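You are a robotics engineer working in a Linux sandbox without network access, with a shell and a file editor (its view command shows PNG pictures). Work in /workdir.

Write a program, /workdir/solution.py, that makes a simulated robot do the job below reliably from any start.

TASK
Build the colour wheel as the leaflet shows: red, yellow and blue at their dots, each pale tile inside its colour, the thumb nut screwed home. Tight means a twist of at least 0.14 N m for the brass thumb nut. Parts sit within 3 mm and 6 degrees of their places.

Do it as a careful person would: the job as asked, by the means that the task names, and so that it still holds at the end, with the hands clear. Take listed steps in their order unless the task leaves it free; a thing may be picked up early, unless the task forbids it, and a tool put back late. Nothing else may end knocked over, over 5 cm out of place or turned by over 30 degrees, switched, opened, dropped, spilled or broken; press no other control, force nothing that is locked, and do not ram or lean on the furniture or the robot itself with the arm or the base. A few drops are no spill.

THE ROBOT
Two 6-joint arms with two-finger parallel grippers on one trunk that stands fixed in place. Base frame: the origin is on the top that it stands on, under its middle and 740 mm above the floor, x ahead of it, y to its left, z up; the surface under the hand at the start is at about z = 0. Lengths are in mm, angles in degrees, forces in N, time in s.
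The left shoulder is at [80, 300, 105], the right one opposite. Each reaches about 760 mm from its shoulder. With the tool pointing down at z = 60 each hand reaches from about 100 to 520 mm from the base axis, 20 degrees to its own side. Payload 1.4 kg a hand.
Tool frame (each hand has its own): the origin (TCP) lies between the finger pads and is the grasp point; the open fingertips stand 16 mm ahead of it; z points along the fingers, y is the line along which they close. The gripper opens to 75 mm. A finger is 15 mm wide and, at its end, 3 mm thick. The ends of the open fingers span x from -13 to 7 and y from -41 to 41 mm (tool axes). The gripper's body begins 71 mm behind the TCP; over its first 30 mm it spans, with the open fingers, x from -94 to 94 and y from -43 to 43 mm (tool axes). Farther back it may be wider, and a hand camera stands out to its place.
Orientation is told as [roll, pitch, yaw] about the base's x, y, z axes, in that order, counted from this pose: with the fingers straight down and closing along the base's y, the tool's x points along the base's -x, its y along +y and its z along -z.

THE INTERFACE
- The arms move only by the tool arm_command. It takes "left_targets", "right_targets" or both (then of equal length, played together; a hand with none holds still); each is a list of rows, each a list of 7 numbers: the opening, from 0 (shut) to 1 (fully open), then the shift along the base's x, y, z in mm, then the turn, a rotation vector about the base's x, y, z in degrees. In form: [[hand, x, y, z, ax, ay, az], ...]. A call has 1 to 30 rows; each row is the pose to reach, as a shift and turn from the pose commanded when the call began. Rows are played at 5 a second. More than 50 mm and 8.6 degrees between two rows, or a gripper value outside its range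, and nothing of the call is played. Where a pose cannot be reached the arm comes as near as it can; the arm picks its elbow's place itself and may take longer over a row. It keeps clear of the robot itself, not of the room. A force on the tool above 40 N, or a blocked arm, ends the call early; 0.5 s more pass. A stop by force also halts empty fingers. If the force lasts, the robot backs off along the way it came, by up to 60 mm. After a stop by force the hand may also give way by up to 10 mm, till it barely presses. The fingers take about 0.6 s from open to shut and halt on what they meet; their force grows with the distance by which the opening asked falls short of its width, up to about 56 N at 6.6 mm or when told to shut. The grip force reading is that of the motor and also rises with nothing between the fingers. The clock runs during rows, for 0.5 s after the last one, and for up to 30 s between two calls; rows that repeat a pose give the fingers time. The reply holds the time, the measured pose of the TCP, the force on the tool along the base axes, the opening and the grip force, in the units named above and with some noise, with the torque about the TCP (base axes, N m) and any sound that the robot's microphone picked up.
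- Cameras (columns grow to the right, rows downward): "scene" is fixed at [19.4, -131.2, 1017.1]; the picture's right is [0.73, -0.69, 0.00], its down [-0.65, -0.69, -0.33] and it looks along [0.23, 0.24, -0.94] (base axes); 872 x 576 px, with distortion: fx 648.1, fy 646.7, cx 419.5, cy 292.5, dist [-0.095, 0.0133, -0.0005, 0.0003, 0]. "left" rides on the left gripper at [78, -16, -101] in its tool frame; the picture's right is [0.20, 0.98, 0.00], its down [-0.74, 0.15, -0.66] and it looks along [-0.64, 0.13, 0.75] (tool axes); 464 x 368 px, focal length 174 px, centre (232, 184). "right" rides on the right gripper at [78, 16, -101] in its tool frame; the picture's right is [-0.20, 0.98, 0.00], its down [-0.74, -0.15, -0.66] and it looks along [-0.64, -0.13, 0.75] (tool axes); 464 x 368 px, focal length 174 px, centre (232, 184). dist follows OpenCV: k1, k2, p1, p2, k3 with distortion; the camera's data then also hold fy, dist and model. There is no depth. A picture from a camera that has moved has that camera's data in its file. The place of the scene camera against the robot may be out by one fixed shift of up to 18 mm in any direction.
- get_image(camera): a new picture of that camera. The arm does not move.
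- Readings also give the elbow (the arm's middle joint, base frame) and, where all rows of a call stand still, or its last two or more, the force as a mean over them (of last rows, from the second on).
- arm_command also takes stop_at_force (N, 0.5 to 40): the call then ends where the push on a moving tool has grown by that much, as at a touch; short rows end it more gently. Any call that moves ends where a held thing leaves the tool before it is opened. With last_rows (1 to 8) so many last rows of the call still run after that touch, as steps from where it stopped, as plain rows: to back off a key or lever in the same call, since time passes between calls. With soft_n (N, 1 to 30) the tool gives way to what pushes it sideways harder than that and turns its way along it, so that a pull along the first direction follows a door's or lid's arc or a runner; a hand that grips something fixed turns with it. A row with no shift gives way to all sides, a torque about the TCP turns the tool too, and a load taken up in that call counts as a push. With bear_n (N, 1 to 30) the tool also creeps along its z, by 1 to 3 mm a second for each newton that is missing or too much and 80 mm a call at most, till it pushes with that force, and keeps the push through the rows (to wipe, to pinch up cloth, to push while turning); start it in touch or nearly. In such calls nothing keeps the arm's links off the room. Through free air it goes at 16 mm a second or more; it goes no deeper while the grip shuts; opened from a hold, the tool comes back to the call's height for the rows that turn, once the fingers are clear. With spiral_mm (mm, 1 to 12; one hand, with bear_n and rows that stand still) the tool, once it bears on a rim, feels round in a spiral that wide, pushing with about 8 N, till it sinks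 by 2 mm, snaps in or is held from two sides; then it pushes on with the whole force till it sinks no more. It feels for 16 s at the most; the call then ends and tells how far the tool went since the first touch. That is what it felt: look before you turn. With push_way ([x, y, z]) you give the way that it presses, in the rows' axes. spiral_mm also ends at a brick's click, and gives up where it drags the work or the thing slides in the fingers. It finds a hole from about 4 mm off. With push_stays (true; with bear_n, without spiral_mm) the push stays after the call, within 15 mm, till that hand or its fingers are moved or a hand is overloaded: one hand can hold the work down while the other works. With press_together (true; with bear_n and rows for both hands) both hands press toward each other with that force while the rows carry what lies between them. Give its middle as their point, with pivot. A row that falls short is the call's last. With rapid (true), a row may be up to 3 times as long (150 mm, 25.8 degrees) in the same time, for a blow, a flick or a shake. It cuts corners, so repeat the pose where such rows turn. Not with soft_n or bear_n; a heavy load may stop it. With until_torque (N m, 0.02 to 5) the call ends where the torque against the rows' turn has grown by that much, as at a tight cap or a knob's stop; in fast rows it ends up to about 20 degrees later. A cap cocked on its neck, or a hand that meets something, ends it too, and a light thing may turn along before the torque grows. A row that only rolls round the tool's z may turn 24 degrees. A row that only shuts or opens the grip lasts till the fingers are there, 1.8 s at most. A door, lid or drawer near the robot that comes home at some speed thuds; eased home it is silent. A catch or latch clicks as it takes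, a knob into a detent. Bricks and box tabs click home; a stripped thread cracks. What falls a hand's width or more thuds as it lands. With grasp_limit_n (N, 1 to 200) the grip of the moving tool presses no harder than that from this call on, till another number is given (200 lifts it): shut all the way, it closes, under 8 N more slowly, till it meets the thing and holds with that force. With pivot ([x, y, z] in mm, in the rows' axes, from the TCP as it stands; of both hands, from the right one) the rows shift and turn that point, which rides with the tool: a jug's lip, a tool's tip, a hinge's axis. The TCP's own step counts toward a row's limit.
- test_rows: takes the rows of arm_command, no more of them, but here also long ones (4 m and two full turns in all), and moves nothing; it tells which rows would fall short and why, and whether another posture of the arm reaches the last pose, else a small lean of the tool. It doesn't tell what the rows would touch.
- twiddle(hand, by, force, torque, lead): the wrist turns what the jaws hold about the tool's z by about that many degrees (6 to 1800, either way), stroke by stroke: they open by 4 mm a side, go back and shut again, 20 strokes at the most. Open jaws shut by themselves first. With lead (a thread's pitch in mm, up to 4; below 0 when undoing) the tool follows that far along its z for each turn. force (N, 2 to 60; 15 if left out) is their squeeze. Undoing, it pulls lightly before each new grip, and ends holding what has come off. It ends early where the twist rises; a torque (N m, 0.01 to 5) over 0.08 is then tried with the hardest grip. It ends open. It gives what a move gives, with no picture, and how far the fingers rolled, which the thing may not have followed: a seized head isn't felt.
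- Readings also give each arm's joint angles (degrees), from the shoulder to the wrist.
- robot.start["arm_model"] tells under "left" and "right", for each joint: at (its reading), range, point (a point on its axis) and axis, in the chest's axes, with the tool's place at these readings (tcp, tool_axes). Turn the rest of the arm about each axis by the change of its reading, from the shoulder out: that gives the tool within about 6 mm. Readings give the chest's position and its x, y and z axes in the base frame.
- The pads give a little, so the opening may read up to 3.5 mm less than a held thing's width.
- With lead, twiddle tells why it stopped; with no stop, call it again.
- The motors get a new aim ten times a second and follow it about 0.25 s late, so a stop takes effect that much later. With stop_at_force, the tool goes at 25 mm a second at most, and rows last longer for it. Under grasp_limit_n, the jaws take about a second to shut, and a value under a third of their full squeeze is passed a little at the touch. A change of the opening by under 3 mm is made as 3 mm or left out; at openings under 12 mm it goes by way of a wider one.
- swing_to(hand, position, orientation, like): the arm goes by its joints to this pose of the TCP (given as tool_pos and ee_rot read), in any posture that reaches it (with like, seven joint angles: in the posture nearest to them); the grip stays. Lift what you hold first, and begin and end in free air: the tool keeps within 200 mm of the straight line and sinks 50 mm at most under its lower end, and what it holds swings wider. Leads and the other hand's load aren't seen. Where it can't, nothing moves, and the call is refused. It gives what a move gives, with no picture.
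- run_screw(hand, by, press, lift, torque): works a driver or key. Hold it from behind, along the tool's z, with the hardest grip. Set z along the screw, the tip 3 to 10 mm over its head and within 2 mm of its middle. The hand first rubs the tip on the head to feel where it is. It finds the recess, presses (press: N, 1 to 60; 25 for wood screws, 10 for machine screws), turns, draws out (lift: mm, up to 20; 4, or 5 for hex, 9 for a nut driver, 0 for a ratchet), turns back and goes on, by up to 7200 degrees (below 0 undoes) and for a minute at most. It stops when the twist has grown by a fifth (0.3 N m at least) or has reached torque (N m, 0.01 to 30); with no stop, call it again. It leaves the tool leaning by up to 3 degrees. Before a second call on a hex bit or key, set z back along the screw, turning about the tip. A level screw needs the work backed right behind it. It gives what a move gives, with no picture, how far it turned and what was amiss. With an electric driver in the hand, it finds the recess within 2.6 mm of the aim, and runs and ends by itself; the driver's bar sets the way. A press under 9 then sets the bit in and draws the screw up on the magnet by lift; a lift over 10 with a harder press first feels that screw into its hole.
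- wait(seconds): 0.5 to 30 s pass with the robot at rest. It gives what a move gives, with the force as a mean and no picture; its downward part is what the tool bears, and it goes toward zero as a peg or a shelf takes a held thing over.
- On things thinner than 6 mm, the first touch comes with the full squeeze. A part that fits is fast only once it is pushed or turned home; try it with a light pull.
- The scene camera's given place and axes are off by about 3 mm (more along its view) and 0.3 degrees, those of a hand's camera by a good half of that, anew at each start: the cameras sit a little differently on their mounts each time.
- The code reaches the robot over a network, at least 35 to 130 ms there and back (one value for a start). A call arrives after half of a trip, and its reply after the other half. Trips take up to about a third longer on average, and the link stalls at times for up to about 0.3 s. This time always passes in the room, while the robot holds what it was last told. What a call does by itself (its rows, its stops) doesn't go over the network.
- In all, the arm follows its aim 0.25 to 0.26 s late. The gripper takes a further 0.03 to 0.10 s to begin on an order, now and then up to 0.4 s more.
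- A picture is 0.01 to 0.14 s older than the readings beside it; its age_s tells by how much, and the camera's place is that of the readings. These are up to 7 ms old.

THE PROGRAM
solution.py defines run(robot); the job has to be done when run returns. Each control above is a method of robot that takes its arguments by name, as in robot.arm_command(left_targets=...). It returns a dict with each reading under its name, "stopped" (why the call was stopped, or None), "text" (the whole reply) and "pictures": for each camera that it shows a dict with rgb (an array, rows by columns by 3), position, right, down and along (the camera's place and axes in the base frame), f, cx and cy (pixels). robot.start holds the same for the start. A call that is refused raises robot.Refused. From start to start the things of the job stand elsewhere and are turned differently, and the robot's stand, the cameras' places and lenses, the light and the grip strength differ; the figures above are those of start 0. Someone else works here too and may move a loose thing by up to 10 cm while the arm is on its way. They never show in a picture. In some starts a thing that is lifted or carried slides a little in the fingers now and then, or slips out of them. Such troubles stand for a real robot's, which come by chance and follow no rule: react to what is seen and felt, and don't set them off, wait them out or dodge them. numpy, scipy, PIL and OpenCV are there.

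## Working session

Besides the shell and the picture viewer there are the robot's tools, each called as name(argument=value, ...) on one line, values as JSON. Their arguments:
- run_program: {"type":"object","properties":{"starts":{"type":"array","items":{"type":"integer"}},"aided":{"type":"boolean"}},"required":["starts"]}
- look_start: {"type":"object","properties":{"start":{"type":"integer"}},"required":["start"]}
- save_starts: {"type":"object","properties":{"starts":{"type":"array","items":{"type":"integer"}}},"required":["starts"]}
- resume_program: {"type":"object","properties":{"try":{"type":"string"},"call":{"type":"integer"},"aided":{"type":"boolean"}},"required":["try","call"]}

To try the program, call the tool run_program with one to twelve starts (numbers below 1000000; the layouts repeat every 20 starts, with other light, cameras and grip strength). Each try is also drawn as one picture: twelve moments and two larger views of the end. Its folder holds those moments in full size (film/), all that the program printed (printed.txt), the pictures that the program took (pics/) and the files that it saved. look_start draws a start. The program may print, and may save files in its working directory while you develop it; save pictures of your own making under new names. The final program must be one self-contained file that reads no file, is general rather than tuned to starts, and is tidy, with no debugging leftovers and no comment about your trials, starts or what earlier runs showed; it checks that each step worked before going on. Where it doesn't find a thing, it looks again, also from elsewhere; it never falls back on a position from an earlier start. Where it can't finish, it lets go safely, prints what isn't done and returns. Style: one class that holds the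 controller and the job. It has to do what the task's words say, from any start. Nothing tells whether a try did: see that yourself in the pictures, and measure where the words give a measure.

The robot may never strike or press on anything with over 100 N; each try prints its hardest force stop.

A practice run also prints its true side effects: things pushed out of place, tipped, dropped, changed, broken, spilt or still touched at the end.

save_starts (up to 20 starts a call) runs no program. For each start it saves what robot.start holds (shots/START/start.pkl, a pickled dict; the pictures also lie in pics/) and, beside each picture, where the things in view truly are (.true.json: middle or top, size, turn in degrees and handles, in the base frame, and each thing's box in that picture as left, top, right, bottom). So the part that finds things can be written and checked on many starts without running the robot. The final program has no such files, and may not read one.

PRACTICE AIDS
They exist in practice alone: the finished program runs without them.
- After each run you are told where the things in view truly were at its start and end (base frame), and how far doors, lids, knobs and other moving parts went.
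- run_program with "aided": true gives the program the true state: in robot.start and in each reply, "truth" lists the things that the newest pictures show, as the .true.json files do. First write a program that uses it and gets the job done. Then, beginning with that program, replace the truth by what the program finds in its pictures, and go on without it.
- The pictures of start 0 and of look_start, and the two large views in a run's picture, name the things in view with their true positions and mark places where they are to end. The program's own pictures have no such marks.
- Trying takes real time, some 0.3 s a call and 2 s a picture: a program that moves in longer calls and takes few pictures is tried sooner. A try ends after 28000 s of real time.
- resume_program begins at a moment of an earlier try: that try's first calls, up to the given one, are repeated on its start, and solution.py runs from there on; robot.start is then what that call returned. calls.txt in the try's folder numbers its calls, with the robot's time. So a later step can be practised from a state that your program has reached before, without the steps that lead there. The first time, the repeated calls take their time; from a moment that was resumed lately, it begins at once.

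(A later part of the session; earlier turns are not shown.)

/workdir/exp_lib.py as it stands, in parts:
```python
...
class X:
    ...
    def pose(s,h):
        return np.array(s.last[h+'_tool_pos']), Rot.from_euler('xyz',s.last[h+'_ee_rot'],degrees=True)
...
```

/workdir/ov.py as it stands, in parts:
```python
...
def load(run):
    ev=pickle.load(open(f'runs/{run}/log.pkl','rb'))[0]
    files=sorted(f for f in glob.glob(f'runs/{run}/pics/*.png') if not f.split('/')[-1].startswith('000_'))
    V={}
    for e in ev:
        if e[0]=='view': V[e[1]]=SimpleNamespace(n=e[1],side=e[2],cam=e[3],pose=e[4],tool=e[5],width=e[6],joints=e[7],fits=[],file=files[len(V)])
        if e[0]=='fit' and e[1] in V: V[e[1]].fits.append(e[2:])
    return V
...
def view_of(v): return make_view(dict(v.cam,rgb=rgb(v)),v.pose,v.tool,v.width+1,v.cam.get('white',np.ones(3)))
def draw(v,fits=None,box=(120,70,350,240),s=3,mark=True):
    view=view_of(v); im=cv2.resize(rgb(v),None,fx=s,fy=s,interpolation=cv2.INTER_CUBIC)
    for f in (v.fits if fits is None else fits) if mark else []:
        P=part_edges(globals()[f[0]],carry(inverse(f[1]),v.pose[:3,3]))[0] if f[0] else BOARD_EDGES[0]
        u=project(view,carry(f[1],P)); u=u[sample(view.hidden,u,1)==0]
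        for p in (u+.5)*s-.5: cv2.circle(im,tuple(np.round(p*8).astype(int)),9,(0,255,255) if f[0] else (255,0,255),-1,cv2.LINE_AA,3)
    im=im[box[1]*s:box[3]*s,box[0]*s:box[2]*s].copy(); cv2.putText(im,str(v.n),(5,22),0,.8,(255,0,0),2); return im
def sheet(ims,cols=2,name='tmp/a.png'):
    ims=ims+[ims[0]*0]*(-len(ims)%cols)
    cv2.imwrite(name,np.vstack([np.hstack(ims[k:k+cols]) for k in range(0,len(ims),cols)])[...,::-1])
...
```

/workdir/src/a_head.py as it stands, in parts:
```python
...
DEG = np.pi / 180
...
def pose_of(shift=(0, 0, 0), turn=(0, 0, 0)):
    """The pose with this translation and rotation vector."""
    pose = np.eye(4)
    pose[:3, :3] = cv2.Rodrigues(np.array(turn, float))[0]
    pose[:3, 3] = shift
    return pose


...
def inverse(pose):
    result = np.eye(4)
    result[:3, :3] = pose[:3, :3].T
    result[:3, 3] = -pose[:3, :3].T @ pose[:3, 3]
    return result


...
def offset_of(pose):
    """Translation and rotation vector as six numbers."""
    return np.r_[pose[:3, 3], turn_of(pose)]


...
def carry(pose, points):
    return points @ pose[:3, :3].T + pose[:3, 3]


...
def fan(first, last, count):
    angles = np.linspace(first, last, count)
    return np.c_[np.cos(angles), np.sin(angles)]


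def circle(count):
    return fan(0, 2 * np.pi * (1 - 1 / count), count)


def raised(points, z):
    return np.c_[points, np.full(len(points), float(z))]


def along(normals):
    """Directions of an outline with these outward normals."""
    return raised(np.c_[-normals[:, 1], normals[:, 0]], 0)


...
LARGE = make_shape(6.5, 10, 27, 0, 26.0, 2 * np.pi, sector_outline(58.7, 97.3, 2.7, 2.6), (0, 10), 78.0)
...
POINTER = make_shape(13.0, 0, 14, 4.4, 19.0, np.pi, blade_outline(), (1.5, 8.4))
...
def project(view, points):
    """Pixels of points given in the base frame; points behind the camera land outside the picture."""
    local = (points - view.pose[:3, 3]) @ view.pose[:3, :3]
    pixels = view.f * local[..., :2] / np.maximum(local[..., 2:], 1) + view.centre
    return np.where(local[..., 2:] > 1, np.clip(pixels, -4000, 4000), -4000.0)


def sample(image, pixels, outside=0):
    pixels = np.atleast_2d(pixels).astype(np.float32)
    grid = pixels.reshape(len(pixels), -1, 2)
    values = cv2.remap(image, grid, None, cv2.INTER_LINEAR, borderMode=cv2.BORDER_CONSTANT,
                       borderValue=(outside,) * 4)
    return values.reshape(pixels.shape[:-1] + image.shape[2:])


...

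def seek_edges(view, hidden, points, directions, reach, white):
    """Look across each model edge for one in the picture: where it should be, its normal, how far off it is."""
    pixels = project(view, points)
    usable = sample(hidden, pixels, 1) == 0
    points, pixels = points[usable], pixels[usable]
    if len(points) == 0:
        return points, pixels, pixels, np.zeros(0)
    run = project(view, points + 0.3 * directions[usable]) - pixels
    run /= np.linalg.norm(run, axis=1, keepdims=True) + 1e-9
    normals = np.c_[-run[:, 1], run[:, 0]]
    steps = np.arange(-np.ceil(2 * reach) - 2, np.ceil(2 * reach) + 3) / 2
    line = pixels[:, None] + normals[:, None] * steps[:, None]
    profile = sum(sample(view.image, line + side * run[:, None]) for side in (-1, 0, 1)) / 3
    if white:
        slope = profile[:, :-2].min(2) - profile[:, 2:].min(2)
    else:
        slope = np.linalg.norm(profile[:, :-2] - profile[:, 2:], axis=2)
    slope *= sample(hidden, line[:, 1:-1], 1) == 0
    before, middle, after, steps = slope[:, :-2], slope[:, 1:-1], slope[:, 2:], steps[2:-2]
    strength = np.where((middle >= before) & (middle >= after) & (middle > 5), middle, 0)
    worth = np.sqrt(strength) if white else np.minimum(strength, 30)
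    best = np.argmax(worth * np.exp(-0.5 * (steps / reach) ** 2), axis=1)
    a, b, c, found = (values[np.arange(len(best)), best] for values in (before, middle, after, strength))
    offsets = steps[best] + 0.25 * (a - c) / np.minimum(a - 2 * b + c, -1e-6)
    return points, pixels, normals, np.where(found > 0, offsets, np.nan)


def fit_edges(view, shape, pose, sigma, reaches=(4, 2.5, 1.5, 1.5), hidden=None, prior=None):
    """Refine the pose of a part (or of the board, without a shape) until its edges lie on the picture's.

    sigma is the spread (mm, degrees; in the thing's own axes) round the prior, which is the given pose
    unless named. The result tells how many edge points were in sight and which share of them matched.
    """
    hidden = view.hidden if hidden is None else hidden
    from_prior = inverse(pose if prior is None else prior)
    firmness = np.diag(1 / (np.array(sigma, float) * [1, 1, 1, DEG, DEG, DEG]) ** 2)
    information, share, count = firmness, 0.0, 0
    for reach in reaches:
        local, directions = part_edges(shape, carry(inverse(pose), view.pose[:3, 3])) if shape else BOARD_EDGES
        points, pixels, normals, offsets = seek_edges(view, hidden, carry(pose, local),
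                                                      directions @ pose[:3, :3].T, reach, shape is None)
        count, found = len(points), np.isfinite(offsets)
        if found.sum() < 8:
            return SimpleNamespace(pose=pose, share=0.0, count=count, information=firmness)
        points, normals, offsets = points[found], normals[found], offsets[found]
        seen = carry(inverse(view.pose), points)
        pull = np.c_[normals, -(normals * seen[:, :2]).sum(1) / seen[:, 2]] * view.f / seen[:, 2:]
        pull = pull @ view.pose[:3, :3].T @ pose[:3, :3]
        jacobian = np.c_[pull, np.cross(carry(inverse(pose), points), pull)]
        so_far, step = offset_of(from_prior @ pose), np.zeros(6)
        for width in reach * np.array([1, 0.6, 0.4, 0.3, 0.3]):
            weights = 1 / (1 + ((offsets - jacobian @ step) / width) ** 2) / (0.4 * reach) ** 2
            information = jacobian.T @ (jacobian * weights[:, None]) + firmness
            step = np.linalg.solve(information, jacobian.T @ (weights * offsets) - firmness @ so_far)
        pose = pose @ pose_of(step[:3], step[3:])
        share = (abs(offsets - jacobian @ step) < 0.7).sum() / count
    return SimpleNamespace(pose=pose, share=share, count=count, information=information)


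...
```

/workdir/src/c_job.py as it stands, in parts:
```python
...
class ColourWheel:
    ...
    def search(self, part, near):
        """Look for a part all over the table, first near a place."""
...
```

```bash
cd /workdir && python3 -c "
import json,glob
f=sorted(glob.glob('shots/0/pics/*scene.true.json'))[0]
d=json.load(open(f)); 
print(type(d), list(d)[:5] if isinstance(d,dict) else len(d))
L=d if isinstance(d,list) else d.get('things',d)
for t in (L if isinstance(L,list) else L.items()): print(str(t)[:330])
" | head -24; cat gr.py; ls runs/008_start0; grep -E " grip " runs/008_start1/notes.txt | cut -c1-190 | head -30
```

```text
<class 'dict'> ['time_s', 'things']
{'name': 'colour wheel board', 'centre': [374.0, 117.0, 34.0], 'size': [232.0, 232.0, 69.0], 'yaw': -89.0, 'tilt': 0, 'foot_top_z': [0.0, 69.0], 'box': [411, 183, 550, 313]}
{'name': 'large red tile', 'centre': [356.0, -140.0, 18.0], 'size': [93.0, 46.0, 27.0], 'yaw': -86.0, 'tilt': 0, 'foot_top_z': [4.0, 31.0], 'box': [563, 339, 613, 385]}
{'name': 'large orange tile', 'centre': [454.0, 431.0, 18.0], 'size': [93.0, 46.0, 27.0], 'yaw': -102.0, 'tilt': 0, 'foot_top_z': [4.0, 31.0], 'box': [372, 83, 408, 122]}
{'name': 'large yellow tile', 'centre': [273.0, 431.0, 18.0], 'size': [93.0, 46.0, 27.0], 'yaw': 80.0, 'tilt': 0, 'foot_top_z': [4.0, 31.0], 'box': [306, 156, 333, 186]}
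{'name': 'large green tile', 'centre': [258.0, -132.0, 18.0], 'size': [93.0, 46.0, 27.0], 'yaw': -100.0, 'tilt': 0, 'foot_top_z': [4.0, 31.0], 'box': [517, 372, 564, 424]}
{'name': 'large blue tile', 'centre': [360.0, 427.0, 18.0], 'size': [93.0, 46.0, 27.0], 'yaw': -76.0, 'tilt': 0, 'foot_top_z': [4.0, 31.0], 'box': [333, 118, 369, 153]}
{'name': 'large purple tile', 'centre': [456.0, -149.0, 18.0], 'size': [93.0, 46.0, 27.0], 'yaw': 92.0, 'tilt': 0, 'foot_top_z': [4.0, 31.0], 'box': [604, 304, 653, 350]}
{'name': 'small pale red tile', 'centre': [266.0, 311.0, 18.0], 'size': [49.0, 33.0, 27.0], 'yaw': -60.0, 'tilt': 0, 'foot_top_z': [4.0, 31.0], 'box': [344, 199, 371, 220]}
{'name': 'small pale orange tile', 'centre': [319.0, -233.0, 18.0], 'size': [49.0, 33.0, 27.0], 'yaw': 1.0, 'tilt': 0, 'foot_top_z': [4.0, 31.0], 'box': [597, 405, 626, 433]}
{'name': 'small pale yellow tile', 'centre': [389.0, -236.0, 18.0], 'size': [49.0, 33.0, 27.0], 'yaw': -174.0, 'tilt': 0, 'foot_top_z': [4.0, 31.0], 'box': [632, 380, 659, 408]}
{'name': 'small pale green tile', 'centre': [399.0, 314.0, 18.0], 'size': [49.0, 33.0, 27.0], 'yaw': -110.0, 'tilt': 0, 'foot_top_z': [4.0, 31.0], 'box': [401, 148, 422, 172]}
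{'name': 'small pale blue tile', 'centre': [249.0, -227.0, 18.0], 'size': [49.0, 33.0, 27.0], 'yaw': -24.0, 'tilt': 0, 'foot_top_z': [4.0, 31.0], 'box': [562, 437, 592, 462]}
{'name': 'small pale purple tile', 'centre': [334.0, 310.0, 18.0], 'size': [49.0, 33.0, 27.0], 'yaw': 70.0, 'tilt': 0, 'foot_top_z': [4.0, 31.0], 'box': [375, 176, 396, 201]}
{'name': 'wooden spacer', 'centre': [468.0, 310.0, 16.0], 'size': [24.0, 24.0, 24.0], 'yaw': -90.0, 'tilt': 0, 'foot_top_z': [4.0, 28.0]}
{'name': 'black pointer', 'centre': [300.0, -288.0, 11.0], 'size': [26.0, 144.0, 14.0], 'yaw': -94.0, 'tilt': 0, 'foot_top_z': [4.0, 18.0], 'box': [596, 425, 665, 487]}
{'name': 'brass thumb nut', 'centre': [448.0, -279.0, 11.0], 'size': [28.0, 28.0, 14.0], 'yaw': 86.0, 'tilt': 0, 'foot_top_z': [4.0, 18.0], 'box': [679, 379, 699, 395]}
import sys,glob,re,numpy as np
for d in sorted(glob.glob(f'runs/{sys.argv[1]}*')):
    name=''
    for l in open(d+'/notes.txt'):
        if 'PLAN' in l: name=' '.join(l.split('PLAN ')[1].split()[:2])+' '+' '.join(l.split()[-6:-2])
        if re.search(r'p\d+ grip ',l):
            g=[np.array(x.split(),float) for x in re.findall(r'\[([^]]*)\]',l)]; sh=float(l.split('grip ')[1].split()[0]); ls=float(l.split('loose ')[1].split()[0])
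            if (abs(g[0][:2]).max()>1.5 or abs(g[0][5])>2 or sh<0.65 or ls>sh+.12) and 'nut' not in name: print(d[5:],l.split()[2],name,'| %.2f'%sh,l.split()[5],g[0][[0,1,5]],'at',g[1][:2],'| %.2f'%ls,g[2].round(1))
calls.txt
film
film.png
log.pkl
notes.txt
pics
printed.txt
solution.py
 127.2 c57 p23 grip 0.90 94 change [0.30 -0.19 -0.48 0.21 0.28 -0.35] at [0.35 0.16 26.88] loose 0.90 [0.42 -0.30 -1.39 0.31 1.70 -0.44]
 134.7 c60 p24 grip 0.80 93 change [-0.20 0.01 -0.13 0.21 0.11 0.16] at [0.47 -0.01 27.01] loose 0.92 [-0.65 0.42 0.77 2.82 -0.47 1.65]
 137.8 c62 p25 grip 0.90 94 change [-0.07 0.17 0.06 -0.20 -0.12 0.26] at [0.65 0.02 26.95] loose 0.78 [-0.08 0.12 0.60 0.40 -2.96 1.03]
 162.4 c73 p28 grip 0.93 104 change [0.45 -0.04 -0.21 -0.12 0.44 0.14] at [-0.15 -0.08 26.41] loose 0.95 [-0.10 0.03 -0.68 -1.02 1.90 0.67]
 168.7 c75 p29 grip 0.91 104 change [-0.21 -0.20 -0.37 -0.05 -0.97 -0.06] at [-0.30 0.16 26.77] loose 0.98 [0.64 -0.07 -0.17 -1.83 -4.52 1.26]
 171.8 c77 p30 grip 0.97 104 change [-0.11 -0.02 -0.25 -0.05 -0.68 0.08] at [-0.40 0.21 27.02] loose 0.98 [0.24 0.04 -0.21 -0.87 -2.19 0.67]
 200.1 c89 p33 grip 0.55 76 change [-1.63 -1.50 -0.17 -0.08 0.13 1.87] at [-1.95 -2.16 26.53] loose 0.88 [-1.49 0.47 -2.89 -1.69 0.09 3.00]
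 204.1 c91 p34 grip 0.62 77 change [-0.36 -0.52 -0.09 -0.09 0.11 -0.48] at [-2.24 -2.72 26.61] loose 0.80 [-0.93 2.90 -0.31 0.55 0.16 0.61]
 207.4 c93 p35 grip 0.53 78 change [-0.43 0.27 0.03 -0.02 0.02 -0.86] at [-1.79 -2.97 26.58] loose 0.76 [-0.59 3.52 0.01 0.34 0.32 1.24]
 231.5 c104 p38 grip 0.87 77 change [0.65 -1.22 -0.16 0.09 0.03 1.95] at [0.11 -0.65 26.44] loose 0.86 [0.64 -0.95 -0.72 0.46 0.67 2.02]
 245.8 c108 p39 grip 0.80 79 change [-0.47 -0.47 0.14 0.08 -0.02 0.70] at [0.60 -0.20 26.32] loose 0.68 [-0.84 -4.03 2.30 -0.24 -0.85 -1.39]
 248.6 c110 p40 grip 0.71 79 change [-0.13 -0.06 0.04 -0.04 -0.02 0.49] at [0.66 -0.07 26.28] loose 0.66 [-0.35 -1.92 2.85 2.63 -2.32 -1.23]
 251.5 c112 p41 grip 0.81 79 change [0.41 0.02 0.09 0.07 0.03 -1.27] at [0.62 -0.48 26.18] loose 0.76 [0.25 -3.03 1.41 -0.40 -3.87 -2.44]
 254.3 c114 p42 grip 0.79 77 change [0.06 -0.02 0.11 0.00 0.06 -0.14] at [0.64 -0.54 26.07] loose 0.76 [-0.55 -2.73 2.50 2.18 -0.47 -1.34]
 257.2 c116 p43 grip 0.78 77 change [-0.67 -0.13 0.18 -0.07 -0.01 1.48] at [0.79 0.13 25.90] loose 0.78 [-0.45 -2.87 1.44 0.96 -2.16 -0.46]
 260.0 c118 p44 grip 0.82 79 change [0.22 0.01 0.11 0.10 -0.08 -0.41] at [0.77 -0.09 25.78] loose 0.76 [-0.14 -5.27 1.17 -5.69 -1.38 -3.33]
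 290.0 c130 p47 grip 0.62 96 change [-1.42 -0.27 -0.46 -0.08 -0.18 0.58] at [1.35 -0.94 26.54] loose 0.87 [-0.79 -0.68 -1.30 0.87 -4.59 1.72]
 300.9 c133 p48 grip 0.77 97 change [-0.04 0.08 -0.37 0.24 0.05 0.53] at [1.42 -0.89 26.91] loose 0.85 [0.57 -0.50 -2.14 -1.19 1.29 -0.98]
 304.0 c135 p49 grip 0.77 98 change [-0.22 0.20 -0.09 -0.15 0.33 -0.42] at [1.71 -0.83 27.00] loose 0.64 [-2.95 4.09 4.79 -0.89 1.40 2.53]
 336.4 c148 p52 grip 0.87 87 change [0.02 0.02 -0.19 0.37 0.07 -0.63] at [-1.02 -0.02 26.36] loose 0.91 [-0.39 0.56 -0.89 3.09 0.53 -1.43]
 341.5 c150 p53 grip 0.86 87 change [-0.08 -0.13 -0.11 -0.03 -0.37 -0.02] at [-0.95 0.11 26.46] loose 0.85 [1.20 -2.04 2.18 -1.07 6.25 2.87]
 344.6 c152 p54 grip 0.94 86 change [-0.10 0.25 -0.11 -0.08 -0.28 -0.11] at [-1.22 0.06 26.57] loose 0.81 [1.47 -1.97 2.28 -1.80 5.77 2.87]
 376.8 c165 p57 grip 0.83 48 change [0.84 -1.88 0.03 0.04 0.05 3.25] at [-1.78 -2.03 26.07] loose 0.97 [-3.07 -1.16 6.86 2.26 1.49 4.93]
 381.7 c167 p58 grip 0.75 48 change [-0.50 -0.46 0.01 0.00 -0.18 -1.26] at [-1.19 -2.38 26.06] loose 0.83 [-1.77 -0.13 4.40 0.74 -4.88 -0.27]
 385.0 c169 p59 grip 0.68 62 change [1.38 -1.15 0.00 0.01 0.03 3.53] at [-2.28 -3.81 26.05] loose 0.80 [-2.17 1.20 3.11 5.10 1.42 2.08]
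 411.1 c181 p62 grip 0.68 65 change [0.98 -0.59 -0.04 0.28 -0.13 -3.59] at [2.04 -1.10 26.23] loose 0.90 [1.70 0.64 0.06 4.55 -3.37 -3.43]
 416.1 c183 p63 grip 0.89 65 change [0.05 0.24 0.11 0.01 -0.04 0.55] at [1.80 -1.10 26.12] loose 0.98 [-0.56 -0.72 2.82 0.61 -0.73 -0.14]
 419.4 c185 p64 grip 0.89 65 change [0.06 -0.13 0.08 0.01 0.01 -0.07] at [1.92 -1.18 26.05] loose 0.91 [-0.55 -0.77 2.07 0.64 0.28 -0.20]
 446.8 c197 p67 grip 0.85 65 change [-1.67 -1.08 -0.07 -0.23 0.13 -2.93] at [0.17 0.41 26.36] loose 0.96 [-0.69 0.08 -4.36 -1.46 3.74 -1.49]
 451.3 c199 p68 grip 0.89 66 change [-0.15 -0.12 0.10 -0.20 0.09 0.97] at [0.36 0.45 26.26] loose 0.89 [-0.59 -1.10 1.84 -1.73 -1.24 -0.23]
```

```bash
cd /workdir && cat ov.py; nproc; ls runs/008_start1/pics | head -5
```

```text
"""ov.py run pic... : overlay the logged fits, enlarged"""
import sys,pickle,glob
exec(open('src/a_head.py').read()+open('src/b_arm.py').read())
np.set_printoptions(precision=2,suppress=True,linewidth=190)
def load(run):
    ev=pickle.load(open(f'runs/{run}/log.pkl','rb'))[0]
    files=sorted(f for f in glob.glob(f'runs/{run}/pics/*.png') if not f.split('/')[-1].startswith('000_'))
    V={}
    for e in ev:
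        if e[0]=='view': V[e[1]]=SimpleNamespace(n=e[1],side=e[2],cam=e[3],pose=e[4],tool=e[5],width=e[6],joints=e[7],fits=[],file=files[len(V)])
        if e[0]=='fit' and e[1] in V: V[e[1]].fits.append(e[2:])
    return V
def rgb(v): return cv2.imread(v.file)[...,::-1].copy()
def view_of(v): return make_view(dict(v.cam,rgb=rgb(v)),v.pose,v.tool,v.width+1,v.cam.get('white',np.ones(3)))
def draw(v,fits=None,box=(120,70,350,240),s=3,mark=True):
    view=view_of(v); im=cv2.resize(rgb(v),None,fx=s,fy=s,interpolation=cv2.INTER_CUBIC)
    for f in (v.fits if fits is None else fits) if mark else []:
        P=part_edges(globals()[f[0]],carry(inverse(f[1]),v.pose[:3,3]))[0] if f[0] else BOARD_EDGES[0]
        u=project(view,carry(f[1],P)); u=u[sample(view.hidden,u,1)==0]
        for p in (u+.5)*s-.5: cv2.circle(im,tuple(np.round(p*8).astype(int)),9,(0,255,255) if f[0] else (255,0,255),-1,cv2.LINE_AA,3)
    im=im[box[1]*s:box[3]*s,box[0]*s:box[2]*s].copy(); cv2.putText(im,str(v.n),(5,22),0,.8,(255,0,0),2); return im
def sheet(ims,cols=2,name='tmp/a.png'):
    ims=ims+[ims[0]*0]*(-len(ims)%cols)
    cv2.imwrite(name,np.vstack([np.hstack(ims[k:k+cols]) for k in range(0,len(ims),cols)])[...,::-1])
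if __name__=='__main__':
    V=load(sys.argv[1]); full='-f' in sys.argv; raw='-r' in sys.argv
    N=[int(a) for a in sys.argv[2:] if a[0]!='-']
    sheet([draw(V[n],box=(0,0,464,270),s=1,mark=not raw) if full else draw(V[n],mark=not raw) for n in N],3 if full else 2)
2
000_left.json
000_left.png
000_right.json
000_right.png
000_scene.json
```

```bash
cd /workdir && cp -r src src_v2 && cat > ih.py <<'EOF'
"""offline test of in-hand fits: restart from a perturbed prior, report spread of lateral offset"""
import sys,re
exec(open('ov.py').read().split("if __name__")[0])
orig=part_edges
def variant(lo,hi):
    def pe(shape, eye):
        points, directions = [], []
        def add(xy, normals, z, shown):
            points.append(raised(xy[shown], z)); directions.append(along(normals[shown]))
        def slant(xy, normals): return ((eye[:2] - xy) * normals).sum(1)/eye[2]
        if shape.plate:
            xy, normals = shape.points, shape.normals
            s=slant(xy,normals)
            for z, shown in ((shape.plate[1], (s<=lo)|(s>hi)), (shape.plate[0], s>lo)):
                sight = (eye[:2] - xy) * (shape.top - z) / (eye[2] - z)
                nearest = np.clip(-(xy * sight).sum(1) / ((sight ** 2).sum(1) + 1e-9), 0, 1)
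                clear = np.linalg.norm(xy + nearest[:, None] * sight, axis=1) > shape.radius + 2
                add(xy, normals, z, shown & clear)
        rays = circle(int(shape.radius * 3))
        add(rays * shape.radius, rays, shape.top, slice(None))
        if shape.hole: add(circle(16) * shape.hole, circle(16), shape.top, slice(None))
        if shape is not POINTER:
            add(rays * shape.radius, rays, shape.foot, slant(rays * shape.radius, rays)>.22)
            if np.hypot(*eye[:2]) > 0.3 * eye[2]:
                heights = np.arange(shape.foot + 2, shape.top - 1, 2.5)
                flank = np.arccos(min(1, shape.radius / np.hypot(*eye[:2])))
                for angle in np.arctan2(eye[1], eye[0]) + np.array([flank, -flank]):
                    points.append(np.c_[np.tile(fan(angle, angle, 1) * shape.radius, (len(heights), 1)), heights])
                    directions.append(np.tile([0, 0, 1.0], (len(heights), 1)))
        return np.vstack(points), np.vstack(directions)
    return pe
data=[]
for run in ['008_start%d'%k for k in (0,1,2,3,9,13)]:
    V=load(run); L=open(f'runs/{run}/notes.txt').read().splitlines(); grp=None
    for l in L:
        if 'PLAN' in l: grp=[]; data.append((run,l.split('PLAN ')[1].split(' cost')[0],grp))
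        m=re.search(r' p(\d+) grip ',l)
        if m:
            v=V[int(m.group(1))]; f=[f for f in v.fits if f[0]][0]
            grp.append((view_of(v),v.tool,globals()[f[0]],inverse(v.tool)@f[1],v.n))
pickle.dump(None,open('tmp/x','wb'))
def test(name,pe,sig=(4,4,.3,.4,.4,8),reaches=(4,2.5,1.5,1.5)):
    global part_edges
    part_edges=pe; out={}
    for run,nm,grp in data:
        if not grp or grp[0][2].hole: continue
        G=[]
        g0=grp[0][3].copy(); g0[1,3]=0
        for view,tool,shape,g,n in grp:
            f=fit_edges(view,shape,tool@g0,sig,reaches); gg=inverse(tool)@f.pose
            G.append(np.r_[gg[:2,3],offset_of(inverse(g0)@gg)[5]/DEG,f.share])
        G=np.array(G); out.setdefault(nm.split()[0],[]).append((G,run,nm))
    for k,v in out.items():
        y=np.concatenate([G[:,1] for G,_,_ in v]); d=np.vstack([G[:,:3]-np.median(G[:,:3],0) for G,_,_ in v]); sh=np.concatenate([G[:,3] for G,_,_ in v])
        print(name,k,'y rms %.2f max %.2f n>1.5 %d/%d'%(np.sqrt((y**2).mean()),abs(y).max(),(abs(y)>1.5).sum(),len(y)),'spread',np.sqrt((d**2).mean(0)),'max',abs(d).max(0),'share %.2f min %.2f'%(sh.mean(),sh.min()))
    return out
if __name__=='__main__':
    test('orig',orig)
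    for lo,hi in ((0,.22),(0,.3),(0,.4),(0,9),(.05,.3)): test('v%.2f %.2f'%(lo,hi),variant(lo,hi))
EOF
time python3 ih.py
```

```text
orig large y rms 0.61 max 2.91 n>1.5 3/118 spread [0.14 0.15 0.26] max [0.66 0.55 0.93] share 0.88 min 0.54
orig pale y rms 0.64 max 3.18 n>1.5 2/118 spread [0.28 0.37 0.45] max [1.94 2.04 2.43] share 0.86 min 0.50
v0.00 0.22 large y rms 0.62 max 2.77 n>1.5 3/118 spread [0.16 0.15 0.23] max [0.61 0.72 1.1 ] share 0.90 min 0.57
v0.00 0.22 pale y rms 0.51 max 1.21 n>1.5 0/118 spread [0.17 0.11 0.41] max [0.92 0.46 1.87] share 0.88 min 0.52
v0.00 0.30 large y rms 0.63 max 2.77 n>1.5 3/118 spread [0.15 0.15 0.24] max [0.54 0.74 1.16] share 0.91 min 0.56
v0.00 0.30 pale y rms 0.52 max 1.28 n>1.5 0/118 spread [0.28 0.13 0.48] max [2.43 0.59 3.5 ] share 0.88 min 0.52
v0.00 0.40 large y rms 0.62 max 2.79 n>1.5 3/118 spread [0.16 0.15 0.25] max [0.56 0.74 1.16] share 0.92 min 0.70
v0.00 0.40 pale y rms 0.52 max 1.29 n>1.5 0/118 spread [0.28 0.13 0.42] max [2.5  0.62 3.06] share 0.88 min 0.52
v0.00 9.00 large y rms 0.62 max 2.79 n>1.5 3/118 spread [0.17 0.15 0.25] max [0.57 0.74 1.16] share 0.92 min 0.74
v0.00 9.00 pale y rms 0.53 max 1.43 n>1.5 0/118 spread [0.29 0.14 0.47] max [2.5  0.69 3.06] share 0.89 min 0.54
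v0.05 0.30 large y rms 0.63 max 2.82 n>1.5 3/118 spread [0.15 0.14 0.22] max [0.54 0.63 1.08] share 0.90 min 0.53
v0.05 0.30 pale y rms 0.51 max 1.21 n>1.5 0/118 spread [0.28 0.15 0.39] max [2.35 0.96 2.07] share 0.88 min 0.52
real	0m14.230s
user	0m12.948s
sys	0m1.014s
```

```bash
cd /workdir && cat > tmp/t1.py <<'EOF'
exec(open('ih.py').read().split("if __name__=='__main__':\n    test")[0])
out=test('sil',variant(0,9))
for k,v in out.items():
    for G,run,nm in v:
        if abs(G[:,1]).max()>1.15 or np.ptp(G[:,0])>1.2 or np.ptp(G[:,2])>2 or G[:,3].min()<.7: print(run,nm,G.round(1).tolist(),[g[4] for r,n,grp in data if r==run and n==nm for g in grp])
V=load('008_start1')
sheet([draw(V[n],mark=m) for n in (32,33) for m in (0,1)])
EOF
python3 tmp/t1.py; grep -E " p3[0-5] " runs/008_start1/notes.txt | cut -c1-200
```

```text
sil large y rms 0.62 max 2.79 n>1.5 3/118 spread [0.17 0.15 0.25] max [0.57 0.74 1.16] share 0.92 min 0.74
sil pale y rms 0.53 max 1.43 n>1.5 0/118 spread [0.29 0.14 0.47] max [2.5  0.69 3.06] share 0.89 min 0.54
008_start1 large red tile right [[-2.0, -2.2, -0.3, 0.7], [-2.2, -2.8, -0.7, 0.9], [-2.0, -2.6, -0.5, 0.7]] [33, 34, 35]
008_start3 large red tile right [[1.4, -1.1, 0.4, 1.0], [1.6, -1.2, 0.2, 1.0], [1.7, -1.3, 0.1, 1.0]] [33, 34, 35]
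008_start3 large purple tile right [[1.0, -1.1, -0.3, 0.9], [1.1, -1.2, -0.4, 0.9], [0.9, -1.1, -0.5, 0.8]] [38, 39, 40]
008_start1 pale yellow tile right [[1.0, -1.2, 0.3, 0.8], [1.7, -1.3, 0.1, 0.8], [1.8, -1.1, 0.7, 0.9]] [62, 63, 64]
008_start2 pale yellow tile left [[-1.2, -0.7, 3.1, 0.7], [1.4, -0.1, 0.1, 1.0], [1.3, 0.0, 0.0, 0.9]] [72, 73, 74]
008_start3 pale orange tile right [[-0.4, -1.3, -1.4, 0.9], [-0.5, -1.1, -1.0, 0.9], [-0.3, -1.1, -1.6, 0.8]] [78, 79, 80]
008_start9 pale orange tile right [[0.9, -0.2, 0.3, 0.9], [1.4, -0.7, 0.0, 0.9], [0.7, -1.4, 2.3, 0.5], [1.6, -0.8, 0.3, 0.7]] [81, 82, 83, 84]
 171.8 c77 p30 grip 0.97 104 change [-0.11 -0.02 -0.25 -0.05 -0.68 0.08] at [-0.40 0.21 27.02] loose 0.98 [0.24 0.04 -0.21 -0.87 -2.19 0.67]
 171.8 c77 p30 board 0.92 254 [340.85 -9.05 20.02] [0.15 -0.26 -1.32]
 171.8 c77 p30 lineup [-1.06 -0.41 1.14 -0.14 -0.97 0.26]
 178.5 c78 p30 ease miss [0.49 1.25 -0.12 0.56 -0.02 -0.02] F [1.00 0.00 2.30]
 178.5 c78 p30 TIPPED large yellow tile [-1.56 -0.36 -0.12 -0.27 0.49 -0.02]
 181.0 c80 p30 CHECKPOINT before large red tile
 181.0 c80 p30 PLAN large red tile right cost 0.22 yaw -60.00 lean 0.00 relay False
 191.0 c83 p31 refit 0.85 124 [0.52 0.75 -1.74] z -0.07 [359.20 0.66 0.90] 0.43
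 194.5 c84 p31 ease miss [0.19 0.29 0.29 -0.06 -0.02 -0.28] F [0.00 0.00 0.20]
 194.5 c85 p32 refit 0.84 116 [0.35 -1.12 -1.48] z -1.56 [359.62 0.68 0.78] 0.24
 197.3 c86 p32 ease miss [0.09 1.68 9.99 0.50 -0.03 0.30] F [0.10 0.40 7.30]
 198.5 c87 p32 shut 11.50 touched True z 1.44 seen -1.56 off [-0.52 -2.02 -0.38]
 200.1 c89 p33 grip 0.55 76 change [-1.63 -1.50 -0.17 -0.08 0.13 1.87] at [-1.95 -2.16 26.53] loose 0.88 [-1.49 0.47 -2.89 -1.69 0.09 3.00]
 204.1 c91 p34 grip 0.62 77 change [-0.36 -0.52 -0.09 -0.09 0.11 -0.48] at [-2.24 -2.72 26.61] loose 0.80 [-0.93 2.90 -0.31 0.55 0.16 0.61]
 204.1 c91 p34 board 0.96 432 [338.11 -3.26 18.05] [-0.39 -0.13 -1.37]
 204.1 c91 p34 lineup [3.65 -0.83 14.23 1.19 0.17 -0.42]
 207.4 c92 p34 ease miss [0.18 0.40 0.41 -0.09 0.09 0.28] F [-1.30 0.20 -1.00]
 207.4 c93 p35 grip 0.53 78 change [-0.43 0.27 0.03 -0.02 0.02 -0.86] at [-1.79 -2.97 26.58] loose 0.76 [-0.59 3.52 0.01 0.34 0.32 1.24]
 207.4 c93 p35 board 0.95 421 [338.67 -3.60 18.40] [-0.35 -0.14 -1.43]
 207.4 c93 p35 lineup [0.23 1.06 0.08 -0.17 0.09 -0.52]
 214.1 c94 p35 ease miss [-2.21 -3.25 -0.26 -1.04 0.43 -0.83] F [-4.90 -2.60 1.10]
 214.1 c94 p35 TIPPED large red tile [-2.36 -3.77 -0.21 -1.06 0.41 -0.83]
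 217.4 c96 p35 CHECKPOINT before large purple tile
 217.4 c96 p35 PLAN large purple tile right cost 0.38 yaw 90.00 lean 0.00 relay False
```

View /workdir/tmp/a.png

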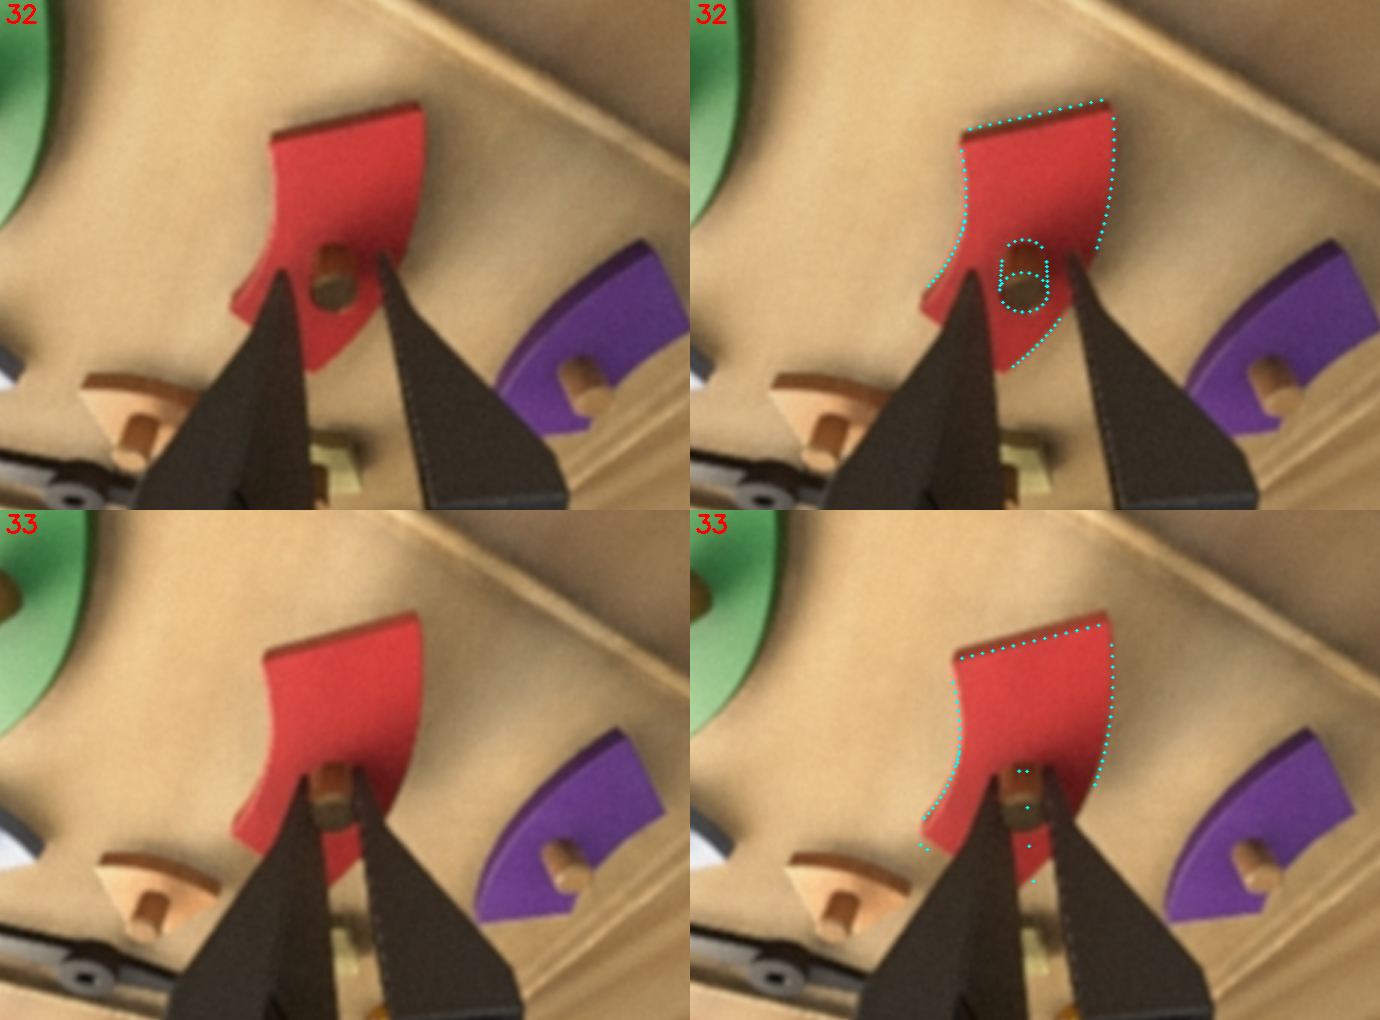

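```bash
cd /workdir && cat > tmp/t2.py <<'EOF'
exec(open('ih.py').read().split("data=[]")[0])
V=load('008_start1')
part_edges=variant(0,9)
ims=[]
for n in (33,34):
    v=V[n]; view=view_of(v); f=[f for f in v.fits if f[0]][0]; g=inverse(v.tool)@f[1]; g0=g.copy(); g0[1,3]=0
    for sig in ((4,4,.3,.4,.4,8),(.3,.3,3,3,3,8)):
        if sig[0]<1: g0[0,3]=-0.5
        fit=fit_edges(view,LARGE,v.tool@g0,sig); print(n,fit.share,offset_of(inverse(v.tool@g0)@fit.pose)/[1,1,1,DEG,DEG,DEG],(inverse(v.tool)@fit.pose)[:3,3])
        s=6;im=cv2.resize(rgb(v),None,fx=s,fy=s,interpolation=cv2.INTER_CUBIC)
        P=part_edges(LARGE,carry(inverse(fit.pose),v.pose[:3,3]))[0]; u=project(view,carry(fit.pose,P))
        for p in (u+.5)*s-.5: cv2.circle(im,tuple(np.round(p*8).astype(int)),12,(0,255,255),-1,cv2.LINE_AA,3)
        ims.append(im[95*s:205*s,180*s:280*s])
sheet(ims)
EOF
python3 tmp/t2.py
```

```text
33 0.7457627118644068 [-1.97 -1.09 -0.22 -0.11  0.06 -0.28] [-1.97 -2.25 26.72]
33 0.9193548387096774 [-0.66 -0.12 -3.12 -0.22 -1.54  1.47] [-0.32 -0.67 29.65]
34 0.8813559322033898 [-2.48 -1.33 -0.08 -0.07  0.13 -0.25] [-2.2  -2.82 26.65]
34 0.5967741935483871 [-0.76 -0.48  0.72  4.62 -8.37  0.51] [-0.54 -0.89 25.88]
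```

View /workdir/tmp/a.png

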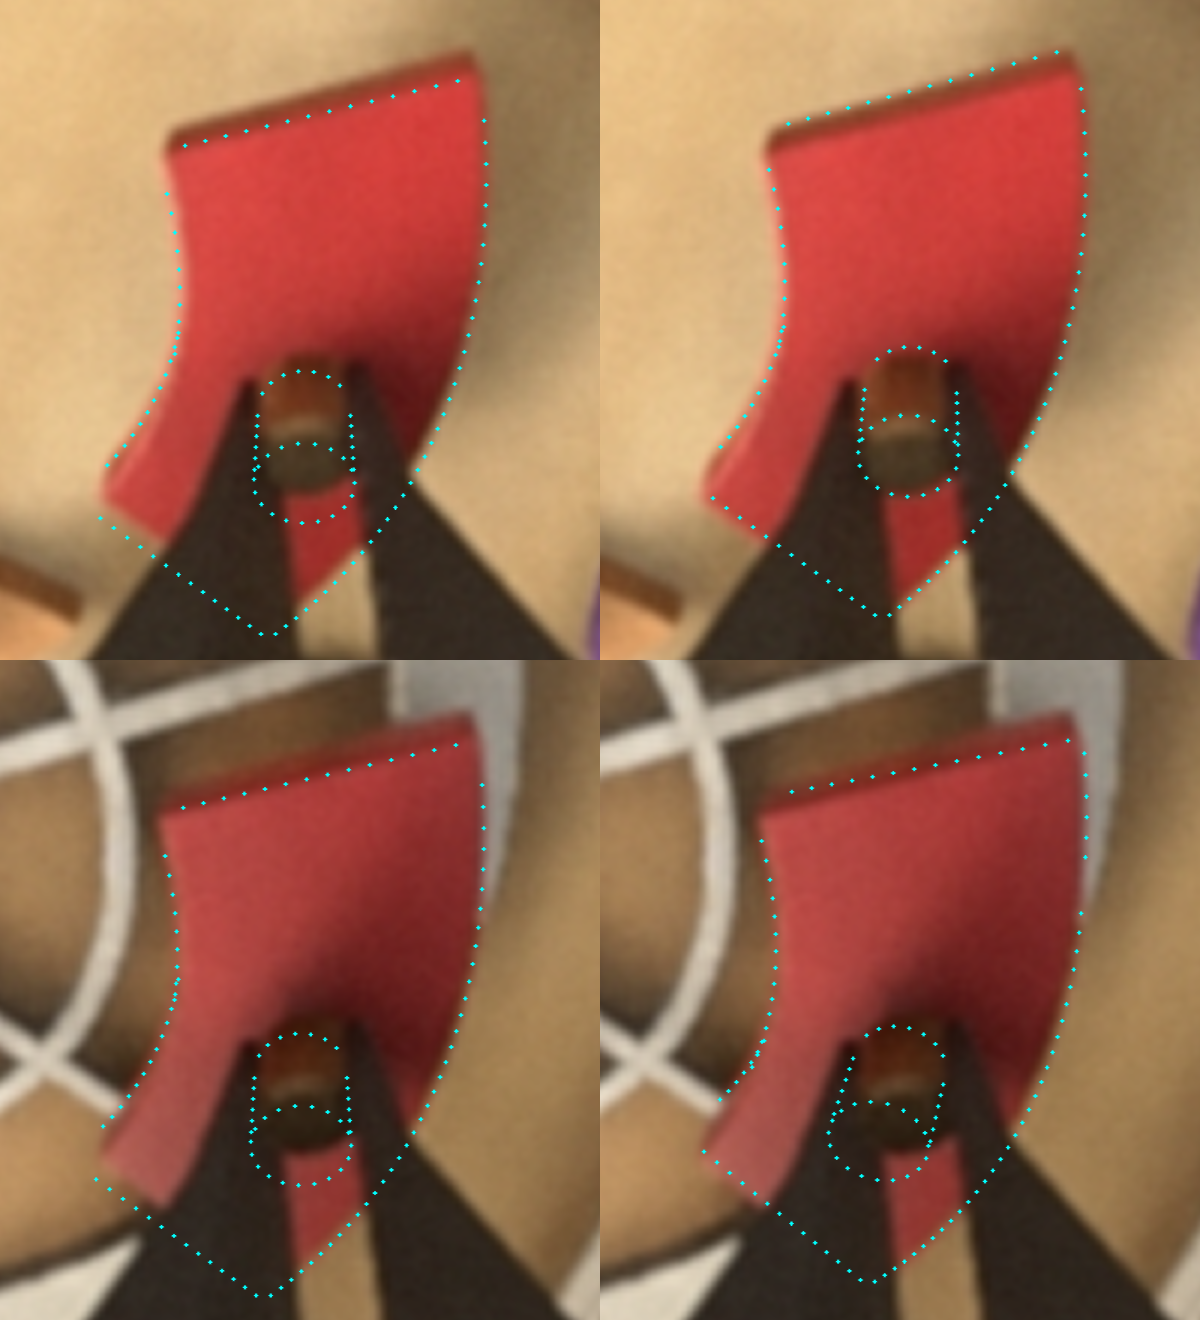

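```bash
cd /workdir && python3 - <<'EOF'
s=open('src/a_head.py').read()
old=s[s.index('def fit_edges('):s.index('    information, share, count = firmness')]
new='''def fit_edges(view, shape, pose, sigma, reaches=(4, 2.5, 1.5, 1.5), prior=None, axes=None):
    """Refine the pose of a part (or of the board, without a shape) until its edges lie on the picture's.

    sigma is the spread (mm, degrees) round the prior, in the axes of another pose; both are the given pose
    unless named. The result tells how many edge points were in sight and which share of them matched.
    """
    from_prior = inverse(pose if prior is None else prior)
    scaled = np.kron(np.eye(2), np.eye(3) if axes is None else (from_prior @ axes)[:3, :3]) / sigma
    scaled[:, 3:] /= DEG
    firmness = scaled @ scaled.T
'''
s=s.replace(old,new)
s=s.replace("    information, share, count = firmness, 0.0, 0\n","    share, count = 0.0, 0\n")
s=s.replace("seek_edges(view, hidden, carry(pose, local),\n                                                      directions @ pose[:3, :3].T, reach, shape is None)","seek_edges(view, carry(pose, local), directions @ pose[:3, :3].T,\n                                                      reach, shape is None)")
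s=s.replace("share=0.0, count=count, information=firmness)","share=0.0, count=count)").replace("share=share, count=count, information=information)","share=share, count=count)")
s=s.replace("def seek_edges(view, hidden, points,","def seek_edges(view, points,").replace("usable = sample(hidden, pixels, 1) == 0","usable = sample(view.hidden, pixels, 1) == 0").replace("slope *= sample(hidden, line","slope *= sample(view.hidden, line")
open('src/a_head.py','w').write(s)
EOF
cat > tmp/t3.py <<'EOF'
exec(open('ih.py').read().split("def test(")[0])
def test(name,pe,sig,starts,reaches=(2.5,1.5,1.5),show=False):
    global part_edges
    part_edges=pe; out={}
    for run,nm,grp in data:
        if not grp: continue
        G=[]
        g0=grp[0][3].copy(); g0[1,3]=0
        for view,tool,shape,g,n in grp:
            F=[fit_edges(view,shape,tool@pose_of((dx,0,0))@g0@pose_of(turn=(0,0,dy*DEG)),sig,reaches,tool@g0,tool) for dx,dy in starts]
            f=max(F,key=lambda f:f.share); gg=inverse(tool)@f.pose
            G.append(np.r_[gg[:2,3],offset_of(inverse(g0)@gg)[5]/DEG,f.share])
        G=np.array(G); out.setdefault(nm.split()[0],[]).append((G,run,nm,[g[4] for g in grp]))
    for k,v in out.items():
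        y=np.concatenate([G[0][:,1] for G in v]); d=np.vstack([G[0][:,:3]-np.median(G[0][:,:3],0) for G in v]); sh=np.concatenate([G[0][:,3] for G in v])
        print(name,k,'y rms %.2f max %.2f'%(np.sqrt((y**2).mean()),abs(y).max()),'spread',np.sqrt((d**2).mean(0)),'max',abs(d).max(0),'share %.2f min %.2f'%(sh.mean(),sh.min()))
        for G,run,nm,N in v:
            if show and k in('large','pale') and (abs(G[:,1]).max()>1.15 or np.ptp(G[:,0])>1.2 or np.ptp(G[:,2])>2 or G[:,3].min()<.7): print('   ',run,nm,G.round(1).tolist(),N)
S=[(dx,0) for dx in (0,-2.5,2.5)]
S2=[(dx,dy) for dx in (0,-2.5,2.5) for dy in (0,-3,3)]
test('.22',variant(0,.22),(3,.5,.3,.4,.4,6),S,(4,2.5,1.5,1.5),True)
test('.3',variant(0,.3),(3,.5,.3,.4,.4,6),S,(4,2.5,1.5,1.5))
test('9',variant(0,9),(3,.5,.3,.4,.4,6),S,(4,2.5,1.5,1.5))
test('.22 S2',variant(0,.22),(3,.5,.3,.4,.4,6),S2,(2.5,1.5,1.5),True)
EOF
time python3 tmp/t3.py
```

```text
.22 large y rms 0.46 max 1.21 spread [0.16 0.14 0.24] max [0.6  0.66 0.98] share 0.91 min 0.70
    008_start1 large red tile right [[0.7, -0.8, 1.5, 0.8], [0.8, -1.1, 1.6, 0.9], [0.9, -1.2, 1.4, 0.8]] [33, 34, 35]
    008_start3 large red tile right [[1.4, -1.0, 0.5, 1.0], [1.6, -1.2, 0.1, 1.0], [1.7, -1.2, 0.1, 1.0]] [33, 34, 35]
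.22 pale y rms 0.45 max 1.07 spread [0.16 0.1  0.36] max [0.9  0.47 1.51] share 0.88 min 0.54
    008_start0 pale yellow tile right [[0.8, -0.2, 0.5, 0.5]] [75]
    008_start9 pale green tile left [[0.9, -0.2, 0.1, 0.7], [0.8, -0.5, 0.1, 0.7], [0.9, -0.2, 0.2, 0.9]] [76, 77, 78]
.22 spacer y rms 0.16 max 0.25 spread [0.07 0.08 0.13] max [0.17 0.27 0.3 ] share 0.93 min 0.80
.22 pointer y rms 0.58 max 1.03 spread [0.08 0.11 0.04] max [0.28 0.44 0.14] share 0.82 min 0.52
.22 thumb y rms 0.55 max 0.95 spread [0.34 0.07 0.12] max [1.33 0.13 0.53] share 0.80 min 0.54
.3 large y rms 0.47 max 1.20 spread [0.16 0.14 0.23] max [0.62 0.67 1.  ] share 0.92 min 0.72
.3 pale y rms 0.46 max 1.09 spread [0.27 0.14 0.33] max [2.33 1.   1.16] share 0.89 min 0.52
.3 spacer y rms 0.16 max 0.25 spread [0.07 0.08 0.13] max [0.17 0.27 0.3 ] share 0.93 min 0.80
.3 pointer y rms 0.58 max 1.03 spread [0.08 0.11 0.04] max [0.28 0.44 0.14] share 0.82 min 0.52
.3 thumb y rms 0.55 max 0.95 spread [0.34 0.07 0.12] max [1.33 0.13 0.53] share 0.80 min 0.54
9 large y rms 0.46 max 1.18 spread [0.22 0.14 0.27] max [1.44 0.67 1.06] share 0.93 min 0.75
9 pale y rms 0.45 max 1.14 spread [0.56 0.12 0.3 ] max [4.19 0.83 1.25] share 0.90 min 0.70
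9 spacer y rms 0.16 max 0.25 spread [0.07 0.08 0.13] max [0.17 0.27 0.3 ] share 0.93 min 0.80
9 pointer y rms 0.58 max 1.03 spread [0.08 0.11 0.04] max [0.28 0.44 0.14] share 0.82 min 0.52
9 thumb y rms 0.55 max 0.95 spread [0.34 0.07 0.12] max [1.33 0.13 0.53] share 0.80 min 0.54
.22 S2 large y rms 0.46 max 1.21 spread [0.16 0.14 0.24] max [0.59 0.65 0.98] share 0.91 min 0.74
    008_start1 large red tile right [[0.7, -0.7, 1.6, 0.8], [0.8, -1.1, 1.6, 0.9], [0.9, -1.2, 1.4, 0.8]] [33, 34, 35]
    008_start3 large red tile right [[1.4, -1.0, 0.5, 1.0], [1.6, -1.2, 0.2, 0.9], [1.7, -1.2, 0.1, 1.0]] [33, 34, 35]
.22 S2 pale y rms 0.46 max 1.16 spread [0.18 0.1  0.36] max [0.93 0.43 1.86] share 0.90 min 0.71
    008_start3 pale orange tile right [[-0.4, -1.2, -0.7, 0.8], [-0.4, -1.1, -1.1, 0.9], [-0.3, -1.0, -1.1, 0.8]] [78, 79, 80]
    008_start9 pale red tile left [[-1.9, -0.2, -0.8, 0.8], [-1.4, -0.1, 1.3, 0.9], [-1.0, -0.4, 1.0, 0.9]] [65, 66, 67]
.22 S2 spacer y rms 0.16 max 0.26 spread [0.07 0.08 0.13] max [0.18 0.27 0.32] share 0.94 min 0.80
.22 S2 pointer y rms 0.54 max 1.02 spread [0.51 0.08 0.13] max [2.28 0.24 0.54] share 0.83 min 0.59
.22 S2 thumb y rms 0.54 max 0.91 spread [0.34 0.06 0.14] max [1.26 0.17 0.59] share 0.81 min 0.52
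real	0m22.600s
user	0m22.314s
sys	0m0.404s
```

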